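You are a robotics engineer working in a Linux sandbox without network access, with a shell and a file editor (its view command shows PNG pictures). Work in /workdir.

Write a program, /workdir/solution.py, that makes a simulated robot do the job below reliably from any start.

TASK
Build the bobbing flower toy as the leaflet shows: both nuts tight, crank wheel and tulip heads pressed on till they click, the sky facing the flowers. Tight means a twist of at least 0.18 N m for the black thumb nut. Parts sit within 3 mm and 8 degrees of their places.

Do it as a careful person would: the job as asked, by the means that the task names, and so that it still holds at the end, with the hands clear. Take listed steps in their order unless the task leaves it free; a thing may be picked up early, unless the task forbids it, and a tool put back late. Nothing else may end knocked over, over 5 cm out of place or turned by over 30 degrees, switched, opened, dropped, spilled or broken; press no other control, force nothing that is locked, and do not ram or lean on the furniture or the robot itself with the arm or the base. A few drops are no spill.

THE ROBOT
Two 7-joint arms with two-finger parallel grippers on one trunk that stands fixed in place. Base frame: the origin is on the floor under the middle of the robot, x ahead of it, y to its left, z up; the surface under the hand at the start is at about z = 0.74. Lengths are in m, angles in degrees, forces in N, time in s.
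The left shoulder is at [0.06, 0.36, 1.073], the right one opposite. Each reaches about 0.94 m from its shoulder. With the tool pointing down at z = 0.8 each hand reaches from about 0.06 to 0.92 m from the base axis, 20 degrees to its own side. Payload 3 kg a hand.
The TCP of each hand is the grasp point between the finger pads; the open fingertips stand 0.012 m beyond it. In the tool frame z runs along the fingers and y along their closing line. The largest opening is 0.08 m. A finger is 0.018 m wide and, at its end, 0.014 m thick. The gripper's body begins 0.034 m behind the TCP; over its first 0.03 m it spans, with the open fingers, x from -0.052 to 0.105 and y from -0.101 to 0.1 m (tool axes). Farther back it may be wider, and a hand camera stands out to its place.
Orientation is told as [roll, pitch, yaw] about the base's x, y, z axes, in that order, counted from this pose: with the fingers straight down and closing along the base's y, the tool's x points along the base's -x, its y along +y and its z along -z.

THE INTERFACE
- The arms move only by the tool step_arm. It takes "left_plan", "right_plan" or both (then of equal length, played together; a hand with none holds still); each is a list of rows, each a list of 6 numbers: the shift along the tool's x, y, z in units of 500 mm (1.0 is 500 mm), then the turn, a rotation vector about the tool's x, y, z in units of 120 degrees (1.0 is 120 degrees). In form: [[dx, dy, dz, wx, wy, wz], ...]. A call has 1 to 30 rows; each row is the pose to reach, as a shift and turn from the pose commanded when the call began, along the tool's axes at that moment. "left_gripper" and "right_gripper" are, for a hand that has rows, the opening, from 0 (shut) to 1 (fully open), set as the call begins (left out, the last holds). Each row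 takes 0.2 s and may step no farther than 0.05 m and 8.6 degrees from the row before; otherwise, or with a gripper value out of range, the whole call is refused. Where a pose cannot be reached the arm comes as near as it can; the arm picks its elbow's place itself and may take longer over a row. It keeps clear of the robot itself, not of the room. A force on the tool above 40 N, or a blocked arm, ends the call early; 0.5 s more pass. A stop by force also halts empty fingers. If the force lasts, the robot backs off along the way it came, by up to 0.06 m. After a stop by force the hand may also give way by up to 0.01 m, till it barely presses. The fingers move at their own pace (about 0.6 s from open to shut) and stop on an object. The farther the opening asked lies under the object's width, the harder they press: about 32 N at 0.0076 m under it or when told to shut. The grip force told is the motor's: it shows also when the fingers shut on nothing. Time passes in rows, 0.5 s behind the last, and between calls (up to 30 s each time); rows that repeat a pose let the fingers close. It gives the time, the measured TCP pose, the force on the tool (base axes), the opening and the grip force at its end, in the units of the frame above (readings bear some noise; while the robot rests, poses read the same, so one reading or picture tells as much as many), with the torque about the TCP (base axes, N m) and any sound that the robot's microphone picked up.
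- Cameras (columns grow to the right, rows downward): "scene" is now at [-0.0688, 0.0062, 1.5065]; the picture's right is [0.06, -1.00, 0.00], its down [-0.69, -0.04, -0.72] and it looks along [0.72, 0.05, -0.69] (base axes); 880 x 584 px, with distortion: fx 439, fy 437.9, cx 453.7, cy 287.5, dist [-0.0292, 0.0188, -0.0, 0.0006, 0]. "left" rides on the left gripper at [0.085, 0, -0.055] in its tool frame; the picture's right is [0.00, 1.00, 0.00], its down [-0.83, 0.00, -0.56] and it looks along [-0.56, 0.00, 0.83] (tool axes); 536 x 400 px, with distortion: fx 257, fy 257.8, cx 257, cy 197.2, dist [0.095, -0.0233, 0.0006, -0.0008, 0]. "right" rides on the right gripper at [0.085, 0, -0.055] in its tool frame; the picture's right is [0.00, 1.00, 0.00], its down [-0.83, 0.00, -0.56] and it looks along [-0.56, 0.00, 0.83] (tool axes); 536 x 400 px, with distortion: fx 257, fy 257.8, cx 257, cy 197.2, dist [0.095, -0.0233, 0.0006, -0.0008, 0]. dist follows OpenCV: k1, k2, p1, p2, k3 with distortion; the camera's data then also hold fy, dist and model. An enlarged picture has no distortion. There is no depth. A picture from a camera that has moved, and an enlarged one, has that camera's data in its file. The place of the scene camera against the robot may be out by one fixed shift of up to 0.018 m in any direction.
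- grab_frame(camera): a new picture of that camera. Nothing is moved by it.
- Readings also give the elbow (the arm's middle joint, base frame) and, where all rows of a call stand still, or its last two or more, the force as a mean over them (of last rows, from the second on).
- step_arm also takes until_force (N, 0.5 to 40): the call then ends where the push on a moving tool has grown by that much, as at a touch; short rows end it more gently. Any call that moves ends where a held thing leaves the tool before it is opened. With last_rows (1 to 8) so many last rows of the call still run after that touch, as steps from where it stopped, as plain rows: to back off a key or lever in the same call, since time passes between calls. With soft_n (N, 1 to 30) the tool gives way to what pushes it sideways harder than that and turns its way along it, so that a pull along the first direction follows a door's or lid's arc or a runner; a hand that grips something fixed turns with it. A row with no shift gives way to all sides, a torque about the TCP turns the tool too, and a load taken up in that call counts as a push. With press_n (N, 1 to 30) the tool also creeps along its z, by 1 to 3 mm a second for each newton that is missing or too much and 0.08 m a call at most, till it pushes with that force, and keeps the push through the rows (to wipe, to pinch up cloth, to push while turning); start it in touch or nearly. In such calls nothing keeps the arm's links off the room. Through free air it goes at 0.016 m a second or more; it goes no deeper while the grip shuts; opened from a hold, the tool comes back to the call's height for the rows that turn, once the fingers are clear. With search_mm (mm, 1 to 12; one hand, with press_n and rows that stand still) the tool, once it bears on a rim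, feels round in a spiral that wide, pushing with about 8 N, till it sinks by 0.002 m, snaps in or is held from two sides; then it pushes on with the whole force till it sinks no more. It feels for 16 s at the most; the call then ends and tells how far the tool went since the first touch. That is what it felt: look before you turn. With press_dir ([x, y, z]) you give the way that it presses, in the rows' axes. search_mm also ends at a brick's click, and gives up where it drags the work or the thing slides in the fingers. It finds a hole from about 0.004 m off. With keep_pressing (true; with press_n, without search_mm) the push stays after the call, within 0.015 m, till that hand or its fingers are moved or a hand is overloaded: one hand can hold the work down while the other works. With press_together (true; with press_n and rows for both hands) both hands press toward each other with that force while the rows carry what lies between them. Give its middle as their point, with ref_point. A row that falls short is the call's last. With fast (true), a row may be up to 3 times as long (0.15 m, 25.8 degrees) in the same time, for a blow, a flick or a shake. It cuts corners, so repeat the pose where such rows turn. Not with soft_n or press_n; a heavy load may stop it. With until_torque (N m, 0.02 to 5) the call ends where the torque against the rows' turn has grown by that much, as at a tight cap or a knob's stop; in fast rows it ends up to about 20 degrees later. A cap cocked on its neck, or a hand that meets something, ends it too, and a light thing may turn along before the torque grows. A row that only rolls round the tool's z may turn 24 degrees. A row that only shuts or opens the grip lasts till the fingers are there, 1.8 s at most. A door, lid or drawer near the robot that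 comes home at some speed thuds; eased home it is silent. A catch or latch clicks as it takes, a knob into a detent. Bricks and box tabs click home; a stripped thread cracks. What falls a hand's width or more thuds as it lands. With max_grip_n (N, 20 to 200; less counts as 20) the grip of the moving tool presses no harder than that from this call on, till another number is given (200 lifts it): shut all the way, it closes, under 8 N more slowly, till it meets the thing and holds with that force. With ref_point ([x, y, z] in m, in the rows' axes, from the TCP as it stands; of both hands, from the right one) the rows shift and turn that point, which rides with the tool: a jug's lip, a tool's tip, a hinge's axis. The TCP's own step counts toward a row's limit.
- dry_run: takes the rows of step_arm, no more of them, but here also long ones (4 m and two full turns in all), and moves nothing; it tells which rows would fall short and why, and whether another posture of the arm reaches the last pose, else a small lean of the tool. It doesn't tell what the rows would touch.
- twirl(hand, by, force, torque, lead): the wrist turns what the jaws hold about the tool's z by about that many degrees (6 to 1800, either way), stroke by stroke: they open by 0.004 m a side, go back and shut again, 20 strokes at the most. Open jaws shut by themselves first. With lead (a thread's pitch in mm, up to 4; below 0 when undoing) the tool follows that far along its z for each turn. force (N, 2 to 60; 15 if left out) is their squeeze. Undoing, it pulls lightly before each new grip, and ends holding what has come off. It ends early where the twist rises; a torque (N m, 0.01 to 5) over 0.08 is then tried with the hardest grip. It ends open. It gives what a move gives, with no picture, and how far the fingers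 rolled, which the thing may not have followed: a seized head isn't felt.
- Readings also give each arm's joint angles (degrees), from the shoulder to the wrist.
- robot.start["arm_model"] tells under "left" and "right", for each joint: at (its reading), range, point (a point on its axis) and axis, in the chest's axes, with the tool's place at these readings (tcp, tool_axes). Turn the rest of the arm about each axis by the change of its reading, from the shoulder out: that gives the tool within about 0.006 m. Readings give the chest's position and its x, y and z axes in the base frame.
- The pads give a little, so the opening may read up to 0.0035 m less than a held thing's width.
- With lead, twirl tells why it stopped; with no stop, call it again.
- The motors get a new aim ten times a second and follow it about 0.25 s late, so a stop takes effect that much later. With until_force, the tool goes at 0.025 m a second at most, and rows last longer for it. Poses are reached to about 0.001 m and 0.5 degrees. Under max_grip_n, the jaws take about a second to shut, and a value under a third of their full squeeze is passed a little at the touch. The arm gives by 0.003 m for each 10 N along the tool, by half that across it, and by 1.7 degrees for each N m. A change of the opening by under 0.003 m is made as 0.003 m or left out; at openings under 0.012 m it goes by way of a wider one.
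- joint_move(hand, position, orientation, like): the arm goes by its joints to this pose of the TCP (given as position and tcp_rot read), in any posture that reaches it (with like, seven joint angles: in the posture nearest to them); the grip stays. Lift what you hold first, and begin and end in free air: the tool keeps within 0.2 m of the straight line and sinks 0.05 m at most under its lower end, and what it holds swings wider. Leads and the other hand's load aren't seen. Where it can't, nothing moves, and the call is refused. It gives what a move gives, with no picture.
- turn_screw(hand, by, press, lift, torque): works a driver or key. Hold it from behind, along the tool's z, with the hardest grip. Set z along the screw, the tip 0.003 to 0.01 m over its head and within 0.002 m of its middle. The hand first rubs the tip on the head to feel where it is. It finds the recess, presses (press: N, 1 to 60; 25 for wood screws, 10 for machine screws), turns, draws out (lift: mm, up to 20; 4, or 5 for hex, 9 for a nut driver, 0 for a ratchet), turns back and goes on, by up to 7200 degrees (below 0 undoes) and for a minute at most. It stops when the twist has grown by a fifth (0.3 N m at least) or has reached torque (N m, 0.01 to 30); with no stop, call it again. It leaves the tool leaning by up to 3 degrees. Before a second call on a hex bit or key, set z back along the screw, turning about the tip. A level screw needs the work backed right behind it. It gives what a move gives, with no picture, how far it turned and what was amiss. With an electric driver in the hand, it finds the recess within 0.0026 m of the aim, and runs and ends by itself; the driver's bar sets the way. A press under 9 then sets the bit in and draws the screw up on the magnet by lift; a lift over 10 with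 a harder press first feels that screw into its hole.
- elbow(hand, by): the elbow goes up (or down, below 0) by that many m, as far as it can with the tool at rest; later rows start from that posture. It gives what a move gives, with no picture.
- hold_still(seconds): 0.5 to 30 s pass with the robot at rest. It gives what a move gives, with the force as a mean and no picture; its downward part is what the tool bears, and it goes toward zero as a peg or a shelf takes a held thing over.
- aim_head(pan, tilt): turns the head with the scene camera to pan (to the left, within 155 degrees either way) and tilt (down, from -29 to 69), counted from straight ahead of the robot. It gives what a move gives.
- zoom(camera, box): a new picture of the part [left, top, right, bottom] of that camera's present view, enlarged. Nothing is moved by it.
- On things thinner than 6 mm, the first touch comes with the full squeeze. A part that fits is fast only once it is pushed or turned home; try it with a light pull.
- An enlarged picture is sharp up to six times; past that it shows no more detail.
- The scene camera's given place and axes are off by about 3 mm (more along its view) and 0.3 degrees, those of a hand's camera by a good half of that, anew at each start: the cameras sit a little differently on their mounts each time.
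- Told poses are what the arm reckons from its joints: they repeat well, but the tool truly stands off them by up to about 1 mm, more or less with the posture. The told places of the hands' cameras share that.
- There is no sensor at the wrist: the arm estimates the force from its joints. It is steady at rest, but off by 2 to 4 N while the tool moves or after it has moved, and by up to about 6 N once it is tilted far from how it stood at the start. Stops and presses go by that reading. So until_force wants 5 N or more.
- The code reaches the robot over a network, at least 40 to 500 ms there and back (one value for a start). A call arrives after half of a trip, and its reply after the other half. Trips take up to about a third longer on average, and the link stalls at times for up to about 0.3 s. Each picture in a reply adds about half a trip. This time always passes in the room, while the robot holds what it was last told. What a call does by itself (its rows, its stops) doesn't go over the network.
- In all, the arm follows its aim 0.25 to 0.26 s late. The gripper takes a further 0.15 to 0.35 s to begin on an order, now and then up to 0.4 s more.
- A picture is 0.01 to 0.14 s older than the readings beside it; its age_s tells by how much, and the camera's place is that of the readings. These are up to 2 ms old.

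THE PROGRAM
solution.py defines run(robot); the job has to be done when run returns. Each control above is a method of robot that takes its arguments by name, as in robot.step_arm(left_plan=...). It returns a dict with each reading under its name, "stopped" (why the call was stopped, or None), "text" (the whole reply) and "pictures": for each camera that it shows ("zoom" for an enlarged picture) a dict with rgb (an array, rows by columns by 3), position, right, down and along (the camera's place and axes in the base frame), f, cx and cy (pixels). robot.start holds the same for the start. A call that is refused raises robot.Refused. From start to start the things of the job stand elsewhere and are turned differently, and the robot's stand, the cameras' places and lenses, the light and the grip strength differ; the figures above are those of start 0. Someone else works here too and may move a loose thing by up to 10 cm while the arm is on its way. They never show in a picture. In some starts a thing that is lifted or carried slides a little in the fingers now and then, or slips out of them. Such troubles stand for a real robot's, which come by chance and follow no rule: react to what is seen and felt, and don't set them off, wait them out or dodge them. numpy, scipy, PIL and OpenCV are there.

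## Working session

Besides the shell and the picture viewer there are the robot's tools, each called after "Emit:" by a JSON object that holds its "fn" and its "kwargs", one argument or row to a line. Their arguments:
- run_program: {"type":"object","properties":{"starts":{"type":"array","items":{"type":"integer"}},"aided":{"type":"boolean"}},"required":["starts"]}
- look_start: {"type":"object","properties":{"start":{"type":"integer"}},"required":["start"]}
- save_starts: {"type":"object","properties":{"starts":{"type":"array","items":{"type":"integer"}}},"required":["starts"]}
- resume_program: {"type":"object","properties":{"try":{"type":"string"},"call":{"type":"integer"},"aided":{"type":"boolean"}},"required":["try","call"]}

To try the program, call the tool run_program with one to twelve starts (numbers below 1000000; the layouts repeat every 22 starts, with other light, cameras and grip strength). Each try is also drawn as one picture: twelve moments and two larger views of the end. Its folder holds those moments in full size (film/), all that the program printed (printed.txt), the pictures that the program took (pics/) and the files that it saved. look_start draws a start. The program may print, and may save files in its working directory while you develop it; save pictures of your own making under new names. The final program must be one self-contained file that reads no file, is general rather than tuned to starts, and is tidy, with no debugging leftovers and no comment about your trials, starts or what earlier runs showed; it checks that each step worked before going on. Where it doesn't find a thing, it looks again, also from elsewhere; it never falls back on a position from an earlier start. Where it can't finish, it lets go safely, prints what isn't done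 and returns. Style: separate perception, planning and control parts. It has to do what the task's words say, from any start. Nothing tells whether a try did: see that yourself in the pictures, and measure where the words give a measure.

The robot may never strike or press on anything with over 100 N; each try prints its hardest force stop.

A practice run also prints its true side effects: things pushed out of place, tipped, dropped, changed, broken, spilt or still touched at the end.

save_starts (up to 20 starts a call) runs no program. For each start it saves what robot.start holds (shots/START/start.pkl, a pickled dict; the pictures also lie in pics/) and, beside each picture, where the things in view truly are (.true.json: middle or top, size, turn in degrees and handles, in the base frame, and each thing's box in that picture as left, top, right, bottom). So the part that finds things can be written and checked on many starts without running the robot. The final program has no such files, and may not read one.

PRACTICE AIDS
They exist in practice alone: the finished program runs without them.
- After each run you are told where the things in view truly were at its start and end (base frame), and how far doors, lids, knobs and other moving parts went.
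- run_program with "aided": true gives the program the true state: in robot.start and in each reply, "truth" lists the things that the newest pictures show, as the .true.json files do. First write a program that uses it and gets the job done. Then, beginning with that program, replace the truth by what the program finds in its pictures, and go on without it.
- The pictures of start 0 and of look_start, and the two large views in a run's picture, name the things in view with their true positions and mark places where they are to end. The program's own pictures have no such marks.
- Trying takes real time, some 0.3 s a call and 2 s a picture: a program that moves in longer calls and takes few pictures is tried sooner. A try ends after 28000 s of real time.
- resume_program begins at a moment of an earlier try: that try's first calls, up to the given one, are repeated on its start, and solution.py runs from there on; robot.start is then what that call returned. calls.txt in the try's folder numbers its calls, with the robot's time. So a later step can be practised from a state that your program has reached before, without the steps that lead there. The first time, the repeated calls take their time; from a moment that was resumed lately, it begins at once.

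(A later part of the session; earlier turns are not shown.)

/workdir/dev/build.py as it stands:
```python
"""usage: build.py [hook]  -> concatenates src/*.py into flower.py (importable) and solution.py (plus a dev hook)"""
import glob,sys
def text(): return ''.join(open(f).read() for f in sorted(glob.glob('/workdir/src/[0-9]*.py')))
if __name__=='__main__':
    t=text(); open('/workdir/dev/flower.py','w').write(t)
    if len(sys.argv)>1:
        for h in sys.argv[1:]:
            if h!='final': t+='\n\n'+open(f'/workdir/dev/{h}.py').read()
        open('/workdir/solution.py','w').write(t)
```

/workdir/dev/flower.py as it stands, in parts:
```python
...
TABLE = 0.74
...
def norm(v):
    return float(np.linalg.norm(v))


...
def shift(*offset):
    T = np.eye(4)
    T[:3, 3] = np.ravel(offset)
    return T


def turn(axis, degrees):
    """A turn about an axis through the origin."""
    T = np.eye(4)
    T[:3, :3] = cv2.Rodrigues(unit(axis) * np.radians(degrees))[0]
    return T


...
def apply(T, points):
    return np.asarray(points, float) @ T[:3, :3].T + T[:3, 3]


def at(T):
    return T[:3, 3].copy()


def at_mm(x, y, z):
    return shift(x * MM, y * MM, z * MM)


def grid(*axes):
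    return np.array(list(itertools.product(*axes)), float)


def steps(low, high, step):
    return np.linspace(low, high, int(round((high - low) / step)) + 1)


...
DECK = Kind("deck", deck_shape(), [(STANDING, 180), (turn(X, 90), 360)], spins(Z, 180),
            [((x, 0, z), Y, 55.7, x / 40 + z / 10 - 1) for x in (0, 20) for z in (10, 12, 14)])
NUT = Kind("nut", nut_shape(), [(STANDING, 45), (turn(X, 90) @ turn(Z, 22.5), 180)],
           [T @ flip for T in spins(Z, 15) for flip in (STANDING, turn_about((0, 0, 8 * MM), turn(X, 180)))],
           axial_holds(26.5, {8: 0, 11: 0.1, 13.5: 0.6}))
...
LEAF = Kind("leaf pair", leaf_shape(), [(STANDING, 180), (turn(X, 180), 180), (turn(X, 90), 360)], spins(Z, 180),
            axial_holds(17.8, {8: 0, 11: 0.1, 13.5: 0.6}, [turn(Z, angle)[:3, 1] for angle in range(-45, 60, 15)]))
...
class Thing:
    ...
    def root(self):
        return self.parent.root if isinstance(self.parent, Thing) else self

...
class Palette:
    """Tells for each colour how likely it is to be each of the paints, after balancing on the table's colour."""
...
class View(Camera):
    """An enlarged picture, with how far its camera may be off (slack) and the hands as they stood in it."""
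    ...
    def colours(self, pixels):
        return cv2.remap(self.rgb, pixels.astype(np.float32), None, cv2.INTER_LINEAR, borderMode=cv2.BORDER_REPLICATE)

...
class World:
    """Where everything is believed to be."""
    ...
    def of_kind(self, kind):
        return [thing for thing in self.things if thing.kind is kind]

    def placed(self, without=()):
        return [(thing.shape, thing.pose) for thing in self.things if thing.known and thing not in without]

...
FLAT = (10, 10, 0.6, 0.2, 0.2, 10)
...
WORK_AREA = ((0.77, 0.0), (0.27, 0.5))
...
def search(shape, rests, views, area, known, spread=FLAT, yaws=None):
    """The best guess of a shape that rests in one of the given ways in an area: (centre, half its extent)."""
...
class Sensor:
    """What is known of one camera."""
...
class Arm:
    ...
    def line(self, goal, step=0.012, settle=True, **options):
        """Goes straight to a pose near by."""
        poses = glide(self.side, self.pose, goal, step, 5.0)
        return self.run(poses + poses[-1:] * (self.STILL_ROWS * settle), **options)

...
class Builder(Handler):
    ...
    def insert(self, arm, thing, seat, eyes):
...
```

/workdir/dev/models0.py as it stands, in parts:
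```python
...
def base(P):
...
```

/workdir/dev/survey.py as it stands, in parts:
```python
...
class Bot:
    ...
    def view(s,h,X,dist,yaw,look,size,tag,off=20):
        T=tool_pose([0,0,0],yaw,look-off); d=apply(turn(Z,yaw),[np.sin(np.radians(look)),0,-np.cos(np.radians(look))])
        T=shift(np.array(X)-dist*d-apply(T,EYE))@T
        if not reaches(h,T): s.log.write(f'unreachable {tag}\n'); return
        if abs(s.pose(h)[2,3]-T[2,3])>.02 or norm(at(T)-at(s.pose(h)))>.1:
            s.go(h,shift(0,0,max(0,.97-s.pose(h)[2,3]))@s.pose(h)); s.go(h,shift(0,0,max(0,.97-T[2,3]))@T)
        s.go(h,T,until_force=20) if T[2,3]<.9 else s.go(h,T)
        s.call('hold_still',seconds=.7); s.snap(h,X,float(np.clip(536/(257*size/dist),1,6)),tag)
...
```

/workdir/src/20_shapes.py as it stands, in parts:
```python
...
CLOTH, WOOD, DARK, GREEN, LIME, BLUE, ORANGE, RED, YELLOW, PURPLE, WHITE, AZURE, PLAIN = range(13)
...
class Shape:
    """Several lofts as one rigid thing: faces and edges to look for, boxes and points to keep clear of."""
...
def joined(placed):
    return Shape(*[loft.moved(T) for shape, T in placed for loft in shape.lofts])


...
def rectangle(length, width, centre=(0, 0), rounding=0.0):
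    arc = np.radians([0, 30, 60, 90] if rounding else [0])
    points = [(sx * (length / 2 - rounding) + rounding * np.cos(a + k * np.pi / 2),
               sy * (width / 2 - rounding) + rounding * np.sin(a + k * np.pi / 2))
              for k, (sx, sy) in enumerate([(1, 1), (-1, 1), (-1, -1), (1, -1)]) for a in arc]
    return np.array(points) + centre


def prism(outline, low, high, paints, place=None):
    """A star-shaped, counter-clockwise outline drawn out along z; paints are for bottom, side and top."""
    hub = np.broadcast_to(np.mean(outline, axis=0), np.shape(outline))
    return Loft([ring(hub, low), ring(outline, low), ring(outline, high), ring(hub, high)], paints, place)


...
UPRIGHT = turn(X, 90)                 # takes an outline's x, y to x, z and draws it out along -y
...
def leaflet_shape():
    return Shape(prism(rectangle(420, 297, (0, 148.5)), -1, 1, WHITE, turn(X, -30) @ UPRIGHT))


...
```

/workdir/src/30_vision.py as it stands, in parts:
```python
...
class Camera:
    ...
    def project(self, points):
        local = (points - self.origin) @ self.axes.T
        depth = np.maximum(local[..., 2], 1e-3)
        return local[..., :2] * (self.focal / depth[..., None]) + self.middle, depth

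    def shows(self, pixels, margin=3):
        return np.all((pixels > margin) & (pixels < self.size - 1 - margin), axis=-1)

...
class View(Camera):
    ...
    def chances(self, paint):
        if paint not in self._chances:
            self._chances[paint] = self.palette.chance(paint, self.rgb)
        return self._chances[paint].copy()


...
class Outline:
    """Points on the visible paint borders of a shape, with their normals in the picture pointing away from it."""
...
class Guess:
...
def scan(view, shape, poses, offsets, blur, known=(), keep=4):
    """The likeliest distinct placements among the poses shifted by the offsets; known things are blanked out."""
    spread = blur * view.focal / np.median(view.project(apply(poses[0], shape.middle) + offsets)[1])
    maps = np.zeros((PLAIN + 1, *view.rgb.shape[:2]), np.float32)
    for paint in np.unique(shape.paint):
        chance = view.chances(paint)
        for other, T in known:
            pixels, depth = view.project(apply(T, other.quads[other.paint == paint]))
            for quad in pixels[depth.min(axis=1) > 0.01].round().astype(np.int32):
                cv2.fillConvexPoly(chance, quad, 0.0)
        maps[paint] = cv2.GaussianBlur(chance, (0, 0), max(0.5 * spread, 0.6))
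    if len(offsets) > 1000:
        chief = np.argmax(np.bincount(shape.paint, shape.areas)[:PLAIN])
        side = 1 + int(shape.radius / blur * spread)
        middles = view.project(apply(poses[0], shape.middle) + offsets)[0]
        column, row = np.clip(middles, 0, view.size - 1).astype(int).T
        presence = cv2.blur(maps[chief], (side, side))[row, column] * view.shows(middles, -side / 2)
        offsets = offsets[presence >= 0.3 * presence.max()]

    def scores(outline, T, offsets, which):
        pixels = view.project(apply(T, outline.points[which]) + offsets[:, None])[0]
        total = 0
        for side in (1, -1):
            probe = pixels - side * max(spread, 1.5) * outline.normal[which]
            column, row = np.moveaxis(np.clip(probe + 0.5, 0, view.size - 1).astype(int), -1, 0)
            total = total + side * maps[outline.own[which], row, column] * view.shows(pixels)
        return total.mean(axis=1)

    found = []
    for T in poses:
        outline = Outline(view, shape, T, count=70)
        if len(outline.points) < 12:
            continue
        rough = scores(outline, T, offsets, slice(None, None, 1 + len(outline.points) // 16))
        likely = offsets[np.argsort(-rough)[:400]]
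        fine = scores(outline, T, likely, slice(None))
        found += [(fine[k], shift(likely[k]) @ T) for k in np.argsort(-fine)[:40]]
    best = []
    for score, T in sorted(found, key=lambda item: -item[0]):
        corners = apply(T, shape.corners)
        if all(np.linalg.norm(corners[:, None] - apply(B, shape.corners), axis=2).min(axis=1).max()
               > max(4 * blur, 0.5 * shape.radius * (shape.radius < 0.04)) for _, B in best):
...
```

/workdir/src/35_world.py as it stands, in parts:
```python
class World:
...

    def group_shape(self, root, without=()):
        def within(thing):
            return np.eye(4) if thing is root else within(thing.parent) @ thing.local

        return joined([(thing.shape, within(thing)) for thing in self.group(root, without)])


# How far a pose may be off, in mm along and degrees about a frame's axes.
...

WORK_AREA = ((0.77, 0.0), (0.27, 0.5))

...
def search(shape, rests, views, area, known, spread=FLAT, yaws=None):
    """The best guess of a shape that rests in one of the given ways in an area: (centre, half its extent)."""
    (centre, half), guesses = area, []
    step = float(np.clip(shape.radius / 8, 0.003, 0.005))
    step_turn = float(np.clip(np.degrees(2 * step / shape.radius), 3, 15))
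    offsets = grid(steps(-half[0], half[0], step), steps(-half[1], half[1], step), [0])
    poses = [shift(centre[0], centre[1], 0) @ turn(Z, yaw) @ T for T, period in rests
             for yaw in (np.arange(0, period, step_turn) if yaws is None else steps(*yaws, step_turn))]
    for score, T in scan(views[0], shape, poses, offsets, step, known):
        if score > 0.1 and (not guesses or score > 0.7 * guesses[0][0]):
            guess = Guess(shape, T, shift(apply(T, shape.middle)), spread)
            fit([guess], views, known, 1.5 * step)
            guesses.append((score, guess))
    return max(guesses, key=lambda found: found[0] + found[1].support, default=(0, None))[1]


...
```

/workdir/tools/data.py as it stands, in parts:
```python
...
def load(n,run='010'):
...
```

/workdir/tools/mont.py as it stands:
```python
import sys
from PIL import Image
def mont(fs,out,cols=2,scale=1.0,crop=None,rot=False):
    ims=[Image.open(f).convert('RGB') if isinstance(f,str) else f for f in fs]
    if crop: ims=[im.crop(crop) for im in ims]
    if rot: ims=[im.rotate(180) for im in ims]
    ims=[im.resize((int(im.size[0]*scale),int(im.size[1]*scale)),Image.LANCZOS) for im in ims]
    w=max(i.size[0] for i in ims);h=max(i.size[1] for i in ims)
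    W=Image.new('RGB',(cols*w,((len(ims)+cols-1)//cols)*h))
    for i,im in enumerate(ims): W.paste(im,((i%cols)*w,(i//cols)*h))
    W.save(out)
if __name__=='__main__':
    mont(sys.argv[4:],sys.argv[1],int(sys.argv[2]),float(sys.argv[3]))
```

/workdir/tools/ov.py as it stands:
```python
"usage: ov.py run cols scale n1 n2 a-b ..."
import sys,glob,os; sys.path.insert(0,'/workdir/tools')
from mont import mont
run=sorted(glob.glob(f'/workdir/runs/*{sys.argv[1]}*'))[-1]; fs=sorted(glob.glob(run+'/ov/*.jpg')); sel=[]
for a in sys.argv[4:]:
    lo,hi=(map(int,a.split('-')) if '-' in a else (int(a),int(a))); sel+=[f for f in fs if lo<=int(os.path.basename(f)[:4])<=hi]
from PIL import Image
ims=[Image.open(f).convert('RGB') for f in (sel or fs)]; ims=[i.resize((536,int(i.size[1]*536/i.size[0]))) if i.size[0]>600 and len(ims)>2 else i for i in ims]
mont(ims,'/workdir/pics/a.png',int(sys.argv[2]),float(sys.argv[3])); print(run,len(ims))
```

```bash
cd /workdir && cut -c1-220 runs/013_start0/log.txt; python tools/ov.py 013 3 1
```

```text
[1 1s]   step_arm left 7 {'left_gripper': 1.0} [ 520.   329.8 1020. ] yaw -0 lean 12>-180 F [-0.8 -0.5  1.3] o 80.1  
[2 2s]     fit [2] grp s1.00 n45 d[ 0. -0.  0.  0. -0. -0.] | grp s0.78 n45 d[ 0. -0. -0. -0. -0. -0.] {'left': [0.5, -1.4, 0.1]}
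[3 3s]   step_arm left 7 {} [ 398.6  550.3 1001.4] yaw -25 lean 0>173 F [-1.  -0.8  1. ] o 80.1  
[4 4s]   step_arm right 11 {'right_gripper': 1.0} [ 519.9 -330.  1020.1] yaw -0 lean 12>179 F [0.2 0.7 0.8] o 80.1  
[5 5s]     fit [5] grp s1.00 n44 d[ 0. -0.  0.  0.  0. -0.] | grp s0.86 n44 d[ 0. -0. -0. -0.  0. -0.] {'right': [-1.6, 0.1, 1.9]}
[6 6s]   step_arm right 7 {} [ 400.4 -550.3 1000.7] yaw 26 lean 0>-154 F [0.2 0.4 1.1] o 80.1  
[6 6s] calibrate_head
[7 9s]     fit [7] grp s0.70 n244 d[-1.9 -0.7 -0.3 -0.1  0.3  1. ] {}
[7 10s]     fit [7] grp s0.70 n244 d[-6.9 -0.7 -0.3 -0.1  0.3 -5.6] {}
[9 13s]   step_arm right 19 {} [ 579.1  -85.8 1000. ] yaw 6 lean 0>-147 F [ 0.5 -0.7  0.5] o 80.1  
[10 14s]   step_arm right 11 {} [ 637.1   79.4 1000.4] yaw 0 lean 0>0 F [-0.7 -0.1 -0.6] o 80.1  
[12 16s]   step_arm right 17 {} [ 730.3  -53.  1000. ] yaw 70 lean 0>70 F [-0.7  1.2 -0.1] o 80.1  
[14 18s]   step_arm right 18 {'right_gripper': 1.0} [ 466.2 -451.1 1000.6] yaw 34 lean 0>-11 F [0.2 0.5 0.4] o 80.1  
[15 18s]   step_arm right 9 {} [ 400.3 -549.4  999.9] yaw 25 lean 0>-110 F [0.6 0.4 0.4] o 80.1  
[15 19s]     fit [11, 13] grp s0.13 n430 d[ 2.7 -1.6 -1.3 -0.1 -0.  -0.1] {}
[15 19s]     fit [11, 13] grp s0.92 n428 d[-3.9 -0.6  0.6  0.2 -0.3 -0.3] {}
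[15 19s]     fit [8] base s0.84 n255 d[-0.  0. -0. -0. -0.  0.] {'scene': [-14.9, -3.0, 14.9]}
[15 19s] survey
[16 20s]     fit [16] grp s0.90 n244 d[ 1.2  0.6  0.1 -0.1  0.1  0.4] {}
[16 22s]     fit [16] grp s0.45 n234 d[ 3.5 -0.3  0.2 -0.1  0.  -1.3] {}
[16 22s]     fit [16] grp s0.44 n234 d[-6.3 -0.2  0.1 -0.1  0.   1.7] {}
[16 22s]     fit [16] grp s0.45 n234 d[ 3.5 -0.3  0.2 -0.1  0.   4.7] {}
[16 26s]     fit [16] grp s0.41 n202 d[ 3.8  2.1  0.   0.1  0.1 -1. ] {}
[16 26s]     fit [16] grp s0.45 n234 d[ 3.5 -0.3  0.2 -0.1  0.  -1.3] {}
[16 26s]     fit [16] grp s0.35 n202 d[ 1.   1.   0.   0.   0.1 -1.2] {}
[16 26s]     fit [16] grp s0.35 n202 d[ 5.8 -5.7  0.1 -0.   0.1  1.7] {}
[16 27s]     fit [16] grp s0.98 n93 d[-1.2  0.4 -0.1 -0.1 -0.  -0.4] {}
[16 27s]     fit [16] grp s0.90 n153 d[-1.5 -2.5 -0.1  0.   0.1  0.6] {}
[16 28s]     fit [16] grp s0.15 n125 d[ 4.  -1.6  0.  -0.   0.   1.7] {}
[16 28s]     fit [16] grp s0.19 n124 d[4.2 3.1 0.  0.  0.  0.8] {}
[16 28s]     fit [16] grp s0.14 n122 d[ 1.3  3.1 -0.  -0.   0.   2.8] {}
[16 28s]     fit [16] grp s0.13 n132 d[ 0.7 -0.4  0.   0.   0.   0.1] {}
[16 30s]     fit [16] grp s0.36 n50 d[-5.   7.7  0.   0.   0.1  1.7] {}
[16 30s]     fit [16] grp s0.13 n61 d[ 3.2  0.4 -0.   0.  -0.   4. ] {}
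[16 30s]     fit [16] grp s0.18 n62 d[ 1.6  3.2 -0.   0.  -0.  -1.2] {}
[16 30s]     fit [16] grp s0.16 n64 d[ 1.3  0.3  0.  -0.   0.  -3.2] {}
[16 31s]     fit [16] grp s0.81 n171 d[-0.4 -1.8  0.  -0.1  0.   0.4] {}
[16 31s]     fit [16] grp s0.82 n171 d[ 4.6 -1.8  0.  -0.1  0.   9.4] {}
[16 31s]     fit [16] grp s0.95 n231 d[ 0.4 -0.4 -0.  -0.   0.   1.7] {}
[16 32s]     fit [16] grp s0.67 n231 d[ 0.1 -2.  -0.   0.   0.1  1.6] {}
[16 32s]     fit [16] grp s0.83 n30 d[ 0.7 -1.4 -0.  -0.   0.  15.3] {}
[16 32s]     fit [16] grp s1.00 n29 d[ -0.2  -1.4  -0.   -0.   -0.  -11.5] {}
[16 32s]     fit [16] grp s0.87 n30 d[ 0.3 -1.1 -0.   0.  -0.  -4.2] {}
[16 32s]     fit [16] grp s0.87 n30 d[-0.1 -1.   0.   0.   0.  20.6] {}
[16 32s]     fit [16] grp s0.97 n29 d[-0.1  0.7  0.   0.   0.  -0.5] {}
[16 32s]     fit [16] grp s0.93 n27 d[-0.7  0.9 -0.   0.   0.  -2.1] {}
[16 32s]     fit [16] grp s0.91 n45 d[ 0.4  0.9 -0.   0.   0.   4.4] {}
[16 32s]     fit [16] grp s0.79 n48 d[-0.8 -0.  -0.1 -0.   0.  11.3] {}
[16 32s]     fit [16] grp s0.79 n48 d[-0.8 -0.  -0.1 -0.   0.  11.3] {}
[16 32s]     fit [16] grp s0.88 n52 d[-0.1  0.7  0.  -0.   0.   0.1] {}
[16 32s]     fit [16] grp s0.88 n41 d[-2.7  1.3 -0.   0.   0.  -4.7] {}
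[16 32s]     fit [16] grp s0.85 n40 d[ 0.1  1.  -0.  -0.   0.   5.2] {}
[16 32s]     fit [16] grp s0.55 n22 d[ -4.3  -4.   -0.    0.    0.  -11.6] {}
[16 33s]     fit [16] grp s0.88 n41 d[-2.7  1.3 -0.   0.   0.  -4.7] {}
[16 33s]     fit [16] grp s0.85 n40 d[ 0.1  1.  -0.  -0.   0.   5.2] {}
[16 33s]     fit [16] grp s0.55 n22 d[ -4.3  -4.   -0.    0.    0.  -11.6] {}
[16 33s]     fit [16] grp s0.42 n26 d[-0.3  2.6  0.  -0.  -0.  12.1] {}
[16 33s]     fit [16] grp s0.85 n40 d[ 0.1  1.  -0.  -0.   0.   5.2] {}
[16 33s]     fit [16] grp s0.55 n22 d[ -4.3  -4.   -0.    0.    0.  -11.6] {}
[16 33s]     fit [16] grp s0.42 n26 d[-0.3  2.6  0.  -0.  -0.  12.1] {}
[16 33s]     fit [16] grp s0.47 n32 d[ 1.8 -0.7 -0.   0.   0.   8.7] {}
[16 33s] === checkpoint survey call 16
[16 33s] [('base', [0.785, 0.074, 0.74]), 'leaflet ???', ('cradle', [0.659, 0.04, 0.74]), ('wall rack', [0.628, 0.292, 0.74]), 'sky rack ???', ('stem rack', [0.87, -0.187, 0.74]), ('camshaft', [0.659, 0.04, 0.773]), ('wa
/workdir/runs/013_start0 7
```

```bash
cd /workdir && ls runs/013_start0/pics | head -30; python tools/ov.py 013 1 1 16
```

```text
000_left.json
000_left.png
000_right.json
000_right.png
000_scene.json
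000_scene.png
002_zoom.json
002_zoom.png
006_zoom.json
006_zoom.png
009_zoom.json
009_zoom.png
010_zoom.json
010_zoom.png
014_zoom.json
014_zoom.png
017_zoom.json
017_zoom.png
021_zoom.json
021_zoom.png
/workdir/runs/013_start0 1
```

View /workdir/pics/a.png

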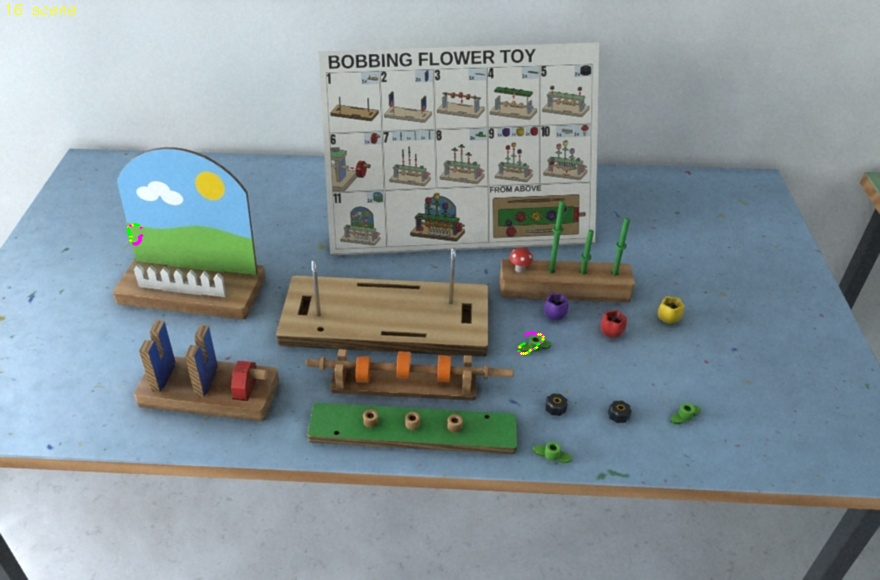

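```bash
cd /workdir && python - <<'E'
s=open('src/30_vision.py').read()
a=s.index("    if len(offsets) > 1000:"); b=s.index("    def scores(outline, T, offsets, which):")
s=s[:a]+'''    outlines = [(T, Outline(view, shape, T, count=70)) for T in poses]
    outlines = [(T, outline) for T, outline in outlines if len(outline.points) >= 12]
    if outlines and len(offsets) > 1000:
        chief = np.bincount(np.concatenate([outline.own for _, outline in outlines])).argmax()
        middle = np.vstack([apply(T, outline.points[outline.own == chief]) for T, outline in outlines]).mean(axis=0)
        side = 1 + int(shape.radius / blur * spread)
        pixels = view.project(middle + offsets)[0]
        column, row = np.clip(pixels, 0, view.size - 1).astype(int).T
        presence = cv2.blur(maps[chief], (side, side))[row, column] * view.shows(pixels, -side / 2)
        offsets = offsets[presence >= 0.25 * presence.max()]

'''+s[b:]
s=s.replace('''    for T in poses:
        outline = Outline(view, shape, T, count=70)
        if len(outline.points) < 12:
            continue
''','''    for T, outline in outlines:
''')
s=s.replace('''        chance = view.chances(paint)
        for other, T in known:''','''        free = np.ones(view.rgb.shape[:2], np.uint8)
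        for other, T in known:''').replace("cv2.fillConvexPoly(chance, quad, 0.0)\n        maps[paint] = cv2.GaussianBlur(chance, (0, 0)","cv2.fillConvexPoly(free, quad, 0)\n        maps[paint] = cv2.GaussianBlur(view.chances(paint) * cv2.erode(free, None), (0, 0)").replace("return self._chances[paint].copy()","return self._chances[paint]")
open('src/30_vision.py','w').write(s)
s=open('src/20_shapes.py').read()
s=s.replace("    return Shape(prism(rectangle(420, 297, (0, 148.5)), -1, 1, WHITE, turn(X, -30) @ UPRIGHT))","    return Shape(*[prism(rectangle(420, high - low, (0, (high + low) / 2)), -1, 1, paint, turn(X, -30) @ UPRIGHT)\n                   for low, high, paint in ((0, 100, WHITE), (100, 297, PLAIN))])")
open('src/20_shapes.py','w').write(s)
s=open('src/35_world.py').read()
s=s.replace("WORK_AREA = ((0.77, 0.0), (0.27, 0.5))","WORK_AREA = ((0.78, 0.0), (0.28, 0.5))")
s=s.replace('''            guesses.append((score, guess))
''','''            middle = apply(guess.pose, shape.middle)
            if all(other is not shape or norm(apply(B, other.middle) - middle) > 0.012 for other, B in known):
                guesses.append((score, guess))
''')
s=s.replace('''    def group_shape(self, root, without=()):
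        def within(thing):
            return np.eye(4) if thing is root else within(thing.parent) @ thing.local

        return joined([(thing.shape, within(thing)) for thing in self.group(root, without)])
''','''    def group_shape(self, root, without=()):
        def within(thing):
            return np.eye(4) if thing is root else within(thing.parent) @ thing.local

        group = self.group(root, without)
        return joined([(thing.shape, within(thing)) for thing in group]) if len(group) > 1 else root.shape
''')
open('src/35_world.py','w').write(s)
E
python dev/build.py dbg t1
```

```text
(no output)
```

Emit:
{"fn": "run_program", "kwargs": {
  "starts": [0,1,2]
}}

```text
start 0: the program ran to its end; ended at 34 s after 16 calls; force stops 0; side effects: none; picture: runs/014_start0/film.png
truly, at the start (base frame, m): crank toy base middle [0.785, 0.074, 0.798], turned -91.0 degrees; blue side wall middle [0.634, 0.351, 0.791], turned -95.0 degrees; blue side wall middle [0.628, 0.293, 0.791], turned -95.0 degrees; camshaft middle [0.658, 0.033, 0.773], turned 99.0 degrees; green deck middle [0.579, 0.025, 0.753], turned -91.0 degrees; medium green stem middle [0.867, -0.256, 0.809], turned -90.0 degrees; leaf pair middle [0.739, -0.136, 0.747], turned -75.0 degrees; long green stem middle [0.867, -0.164, 0.821], turned -90.0 degrees; leaf pair middle [0.551, -0.146, 0.747], turned -109.0 degrees; short green stem middle [0.867, -0.21, 0.798], turned -90.0 degrees; leaf pair middle [0.624, -0.319, 0.747], turned -56.0 degrees; red toadstool middle [0.867, -0.118, 0.784], turned -90.0 degrees; white fence middle [0.805, 0.37, 0.775], turned -97.0 degrees; sky board middle [0.867, 0.363, 0.852], turned -97.0 degrees; black thumb nut middle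 [0.627, -0.156, 0.748], turned -71.0 degrees; black thumb nut middle [0.619, -0.235, 0.748], turned -107.0 degrees
truly, at the end (base frame, m): crank toy base middle [0.785, 0.074, 0.798], turned -91.0 degrees; blue side wall middle [0.634, 0.351, 0.791], turned -95.0 degrees; blue side wall middle [0.628, 0.293, 0.791], turned -95.0 degrees; camshaft middle [0.658, 0.033, 0.773], turned 99.0 degrees; green deck middle [0.579, 0.025, 0.753], turned -91.0 degrees; medium green stem middle [0.867, -0.256, 0.809], turned -90.0 degrees; leaf pair middle [0.739, -0.136, 0.747], turned -75.0 degrees; long green stem middle [0.867, -0.164, 0.821], turned -90.0 degrees; leaf pair middle [0.551, -0.146, 0.747], turned -109.0 degrees; short green stem middle [0.867, -0.21, 0.798], turned -90.0 degrees; leaf pair middle [0.624, -0.319, 0.747], turned -56.0 degrees; red toadstool middle [0.867, -0.118, 0.784], turned -90.0 degrees; white fence middle [0.805, 0.37, 0.775], turned -97.0 degrees; sky board middle [0.867, 0.363, 0.852], turned -97.0 degrees; black thumb nut middle [0.627, -0.156, 0.748], turned -71.0 degrees; black thumb nut middle [0.619, -0.235, 0.748], turned -107.0 degrees
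[] {'scene': [-8.8, -8.3, 16.1], 'left': [-0.5, -1.4, -0.1], 'right': [2.0, 0.1, -1.5]}

start 1: the program ran to its end; ended at 37 s after 16 calls; force stops 0; side effects: none; picture: runs/014_start1/film.png
truly, at the start (base frame, m): crank toy base middle [0.789, 0.051, 0.798], turned -88.0 degrees; blue side wall middle [0.588, 0.389, 0.791], turned -58.0 degrees; blue side wall middle [0.618, 0.34, 0.791], turned -58.0 degrees; camshaft middle [0.671, 0.03, 0.773], turned 103.0 degrees; green deck middle [0.571, 0.092, 0.753], turned -86.0 degrees; medium green stem middle [0.865, -0.309, 0.809], turned -79.0 degrees; leaf pair middle [0.671, -0.159, 0.747], turned -108.0 degrees; long green stem middle [0.848, -0.219, 0.821], turned -79.0 degrees; leaf pair middle [0.656, -0.239, 0.747], turned -67.0 degrees; short green stem middle [0.857, -0.264, 0.798], turned -79.0 degrees; leaf pair middle [0.63, -0.338, 0.747], turned -86.0 degrees; red toadstool middle [0.839, -0.173, 0.784], turned -79.0 degrees; white fence middle [0.809, 0.355, 0.775], turned -106.0 degrees; sky board middle [0.868, 0.337, 0.852], turned -106.0 degrees; black thumb nut middle [0.576, -0.126, 0.748], turned -82.0 degrees; black thumb nut middle [0.589, -0.176, 0.748], turned -61.0 degrees
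truly, at the end (base frame, m): crank toy base middle [0.789, 0.051, 0.798], turned -88.0 degrees; blue side wall middle [0.588, 0.389, 0.791], turned -58.0 degrees; blue side wall middle [0.618, 0.34, 0.791], turned -58.0 degrees; camshaft middle [0.671, 0.03, 0.773], turned 103.0 degrees; green deck middle [0.571, 0.092, 0.753], turned -86.0 degrees; medium green stem middle [0.865, -0.309, 0.809], turned -79.0 degrees; leaf pair middle [0.671, -0.159, 0.747], turned -108.0 degrees; long green stem middle [0.848, -0.219, 0.821], turned -79.0 degrees; leaf pair middle [0.656, -0.239, 0.747], turned -67.0 degrees; short green stem middle [0.857, -0.264, 0.798], turned -79.0 degrees; leaf pair middle [0.63, -0.338, 0.747], turned -86.0 degrees; red toadstool middle [0.839, -0.173, 0.784], turned -79.0 degrees; white fence middle [0.809, 0.355, 0.775], turned -106.0 degrees; sky board middle [0.868, 0.337, 0.852], turned -106.0 degrees; black thumb nut middle [0.576, -0.126, 0.748], turned -82.0 degrees; black thumb nut middle [0.589, -0.176, 0.748], turned -61.0 degrees
[] {'scene': [-0.0, 15.2, 10.2], 'left': [1.6, 1.0, -0.3], 'right': [1.0, -0.1, 0.4]}

start 2: the program ran to its end; ended at 31 s after 16 calls; force stops 0; side effects: none; picture: runs/014_start2/film.png
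truly, at the start (base frame, m): crank toy base middle [0.798, 0.036, 0.798], turned -90.0 degrees; blue side wall middle [0.703, 0.383, 0.791], turned -85.0 degrees; blue side wall middle [0.708, 0.325, 0.791], turned -85.0 degrees; camshaft middle [0.655, 0.039, 0.773], turned 102.0 degrees; green deck middle [0.574, 0.028, 0.753], turned -95.0 degrees; medium green stem middle [0.834, -0.311, 0.809], turned -106.0 degrees; leaf pair middle [0.665, -0.14, 0.747], turned -101.0 degrees; long green stem middle [0.861, -0.223, 0.821], turned -106.0 degrees; leaf pair middle [0.654, -0.253, 0.747], turned -58.0 degrees; short green stem middle [0.847, -0.267, 0.798], turned -106.0 degrees; leaf pair middle [0.611, -0.323, 0.747], turned -89.0 degrees; red toadstool middle [0.874, -0.179, 0.784], turned -106.0 degrees; white fence middle [0.859, 0.311, 0.775], turned -78.0 degrees; sky board middle [0.919, 0.324, 0.852], turned -78.0 degrees; black thumb nut middle [0.608, -0.141, 0.748], turned -72.0 degrees; black thumb nut middle [0.553, -0.206, 0.748], turned -111.0 degrees
truly, at the end (base frame, m): crank toy base middle [0.798, 0.036, 0.798], turned -90.0 degrees; blue side wall middle [0.703, 0.383, 0.791], turned -85.0 degrees; blue side wall middle [0.708, 0.325, 0.791], turned -85.0 degrees; camshaft middle [0.655, 0.039, 0.773], turned 102.0 degrees; green deck middle [0.574, 0.028, 0.753], turned -95.0 degrees; medium green stem middle [0.834, -0.311, 0.809], turned -106.0 degrees; leaf pair middle [0.665, -0.14, 0.747], turned -101.0 degrees; long green stem middle [0.861, -0.223, 0.821], turned -106.0 degrees; leaf pair middle [0.654, -0.253, 0.747], turned -58.0 degrees; short green stem middle [0.847, -0.267, 0.798], turned -106.0 degrees; leaf pair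 middle [0.611, -0.323, 0.747], turned -89.0 degrees; red toadstool middle [0.874, -0.179, 0.784], turned -106.0 degrees; white fence middle [0.859, 0.311, 0.775], turned -78.0 degrees; sky board middle [0.919, 0.324, 0.852], turned -78.0 degrees; black thumb nut middle [0.608, -0.141, 0.748], turned -72.0 degrees; black thumb nut middle [0.553, -0.206, 0.748], turned -111.0 degrees
[] {'scene': [4.1, 1.1, 5.7], 'left': [-1.7, -0.6, 1.6], 'right': [-1.2, -0.8, -1.1]}
```

```bash
cd /workdir && cat > tools/worlds.py <<'E'
"Builds World poses of all 22 layouts from the saved truth (tulips and leaflet from the start picture)."
import sys,pickle,json; sys.path.insert(0,'/workdir/dev')
from flower import *
def make(n):
    st=pickle.load(open(f'/workdir/shots/{n}/start.pkl','rb')); p=st['pictures']['scene']; TR={}
    for c in('scene','left','right'):
        for t in json.load(open(f'/workdir/shots/{n}/pics/000_{c}.true.json'))['things']:
            if not any(np.allclose(t['centre'],u['centre']) for u in TR.get(t['name'],[])): TR.setdefault(t['name'],[]).append(t)
    w=World(); P=lambda t,yaw=None:shift(*t['centre'][:2],TABLE)@turn(Z,t['yaw'] if yaw is None else yaw)
    K=np.array([[p['f'],0,p['cx']],[0,p.get('fy',p['f']),p['cy']],[0,0,1]]); K2=np.array([[2*p['f'],0,2*p['cx']],[0,2*p['f'],2*p['cy']],[0,0,1]])
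    m=cv2.initUndistortRectifyMap(K,np.array(p['dist']),None,K2,(1760,1168),cv2.CV_32FC1); q=dict(rgb=cv2.remap(p['rgb'],*m,cv2.INTER_CUBIC),f=K2[0,0],cx=K2[0,2],cy=K2[1,2])
    v=View(q,'scene',Sensor(p).told,.015,[],None); px=v.project(grid(steps(.53,.95,.015),steps(-.55,.55,.015),[TABLE]))[0]; v.palette=Palette(v.colours(px[v.shows(px)][None])[0])
    w.base.pose=P(TR['crank toy base'][0]); w.of_kind(DECK)[0].pose=P(TR['green deck'][0])
    g=search(DECK.shape,DECK.rests[:1],[v],(at(w.of_kind(DECK)[0].pose),(.03,.03)),[],(10,10,.01,.1,.1,10),(-110,-70)); v.slack=1e-4
    g=search(DECK.shape,DECK.rests[:1],[v],(at(w.of_kind(DECK)[0].pose),(.03,.03)),[],(10,10,.01,.1,.1,10),(-110,-70)); v.origin+=at(w.of_kind(DECK)[0].pose)-at(g.pose)
    c=TR['camshaft'][0]; w.racks[0].pose=P(c,c['yaw']-180)@at_mm(-7,0,0)
    W=max(TR['blue side wall'],key=lambda t:t['centre'][1]); w.racks[1].pose=P(W)@at_mm(59 if len(TR['blue side wall'])>1 else 30,0,0)
    w.racks[2].pose=P(TR['sky board'][0])@at_mm(0,-35,0)
    for name,u in(('red toadstool',-69),('long green stem',-23),('short green stem',23),('medium green stem',69)):
        if name in TR: w.racks[3].pose=P(TR[name][0])@at_mm(-u,0,0)
    for k,name in((NUT,'black thumb nut'),(LEAF,'leaf pair')):
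        for th,t in zip(w.of_kind(k),TR.get(name,[])): th.pose=P(t)
    for th in w.things:
        if not th.known and th.parent is None:
            g=search(th.shape,th.kind.rests[:1],[v],WORK_AREA,w.placed(),FLAT,(-110,-70) if th is w.leaflet else None)
            if g and g.support>.35: th.pose=g.pose
    print(n,[t.kind.name for t in w.things if not t.known],flush=True)
    return [t.local if t.parent is None else None for t in w.things]
def world(n):
    w=World()
    for t,T in zip(w.things,pickle.load(open('/workdir/dev/worlds.pkl','rb'))[n]):
        if t.parent is None: t.local=T
    return w
if __name__=='__main__': pickle.dump({n:make(n) for n in range(22)},open('/workdir/dev/worlds.pkl','wb'))
E
python tools/worlds.py 2>&1 | tr '\n' ';'; cat > tools/top.py <<'E'
import sys; sys.path.insert(0,'/workdir/tools')
from worlds import *
from PIL import Image
from mont import mont
COL=[(90,110,130),(190,150,90),(0,0,0),(0,130,40),(130,230,40),(0,0,255),(255,130,0),(255,0,0),(255,255,0),(160,0,220),(255,255,255),(80,200,255),(200,200,200)]
def top(w,text='',extra=(),s=400):
    im=np.full((int(.62*s),int(1.1*s),3),(60,75,95),'u1'); Q=[]
    for sh,T in w.placed()+list(extra): Q+=[(q[:,2].mean(),q,p) for q,p in zip(apply(T,sh.quads),sh.paint)]
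    for _,q,p in sorted(Q,key=lambda x:x[0]): cv2.fillConvexPoly(im,(np.c_[(.55-q[:,1])*s,(1.1-q[:,0])*s]*16).astype('i4'),COL[p],8,4)
    cv2.line(im,(0,int(.6*s)),(2000,int(.6*s)),(255,200,0)); cv2.putText(im,text,(3,14),0,.5,(255,255,0)); return Image.fromarray(im)
if __name__=='__main__': mont([top(world(n),str(n),s=340) for n in range(22)],'/workdir/pics/a.png',5)
E
python tools/top.py
```

```text
0 [];1 [];2 [];3 [];4 [];5 [];6 [];7 [];8 [];9 [];10 [];11 [];12 [];13 [];14 [];15 [];16 [];17 [];18 [];19 [];20 [];21 [];
```

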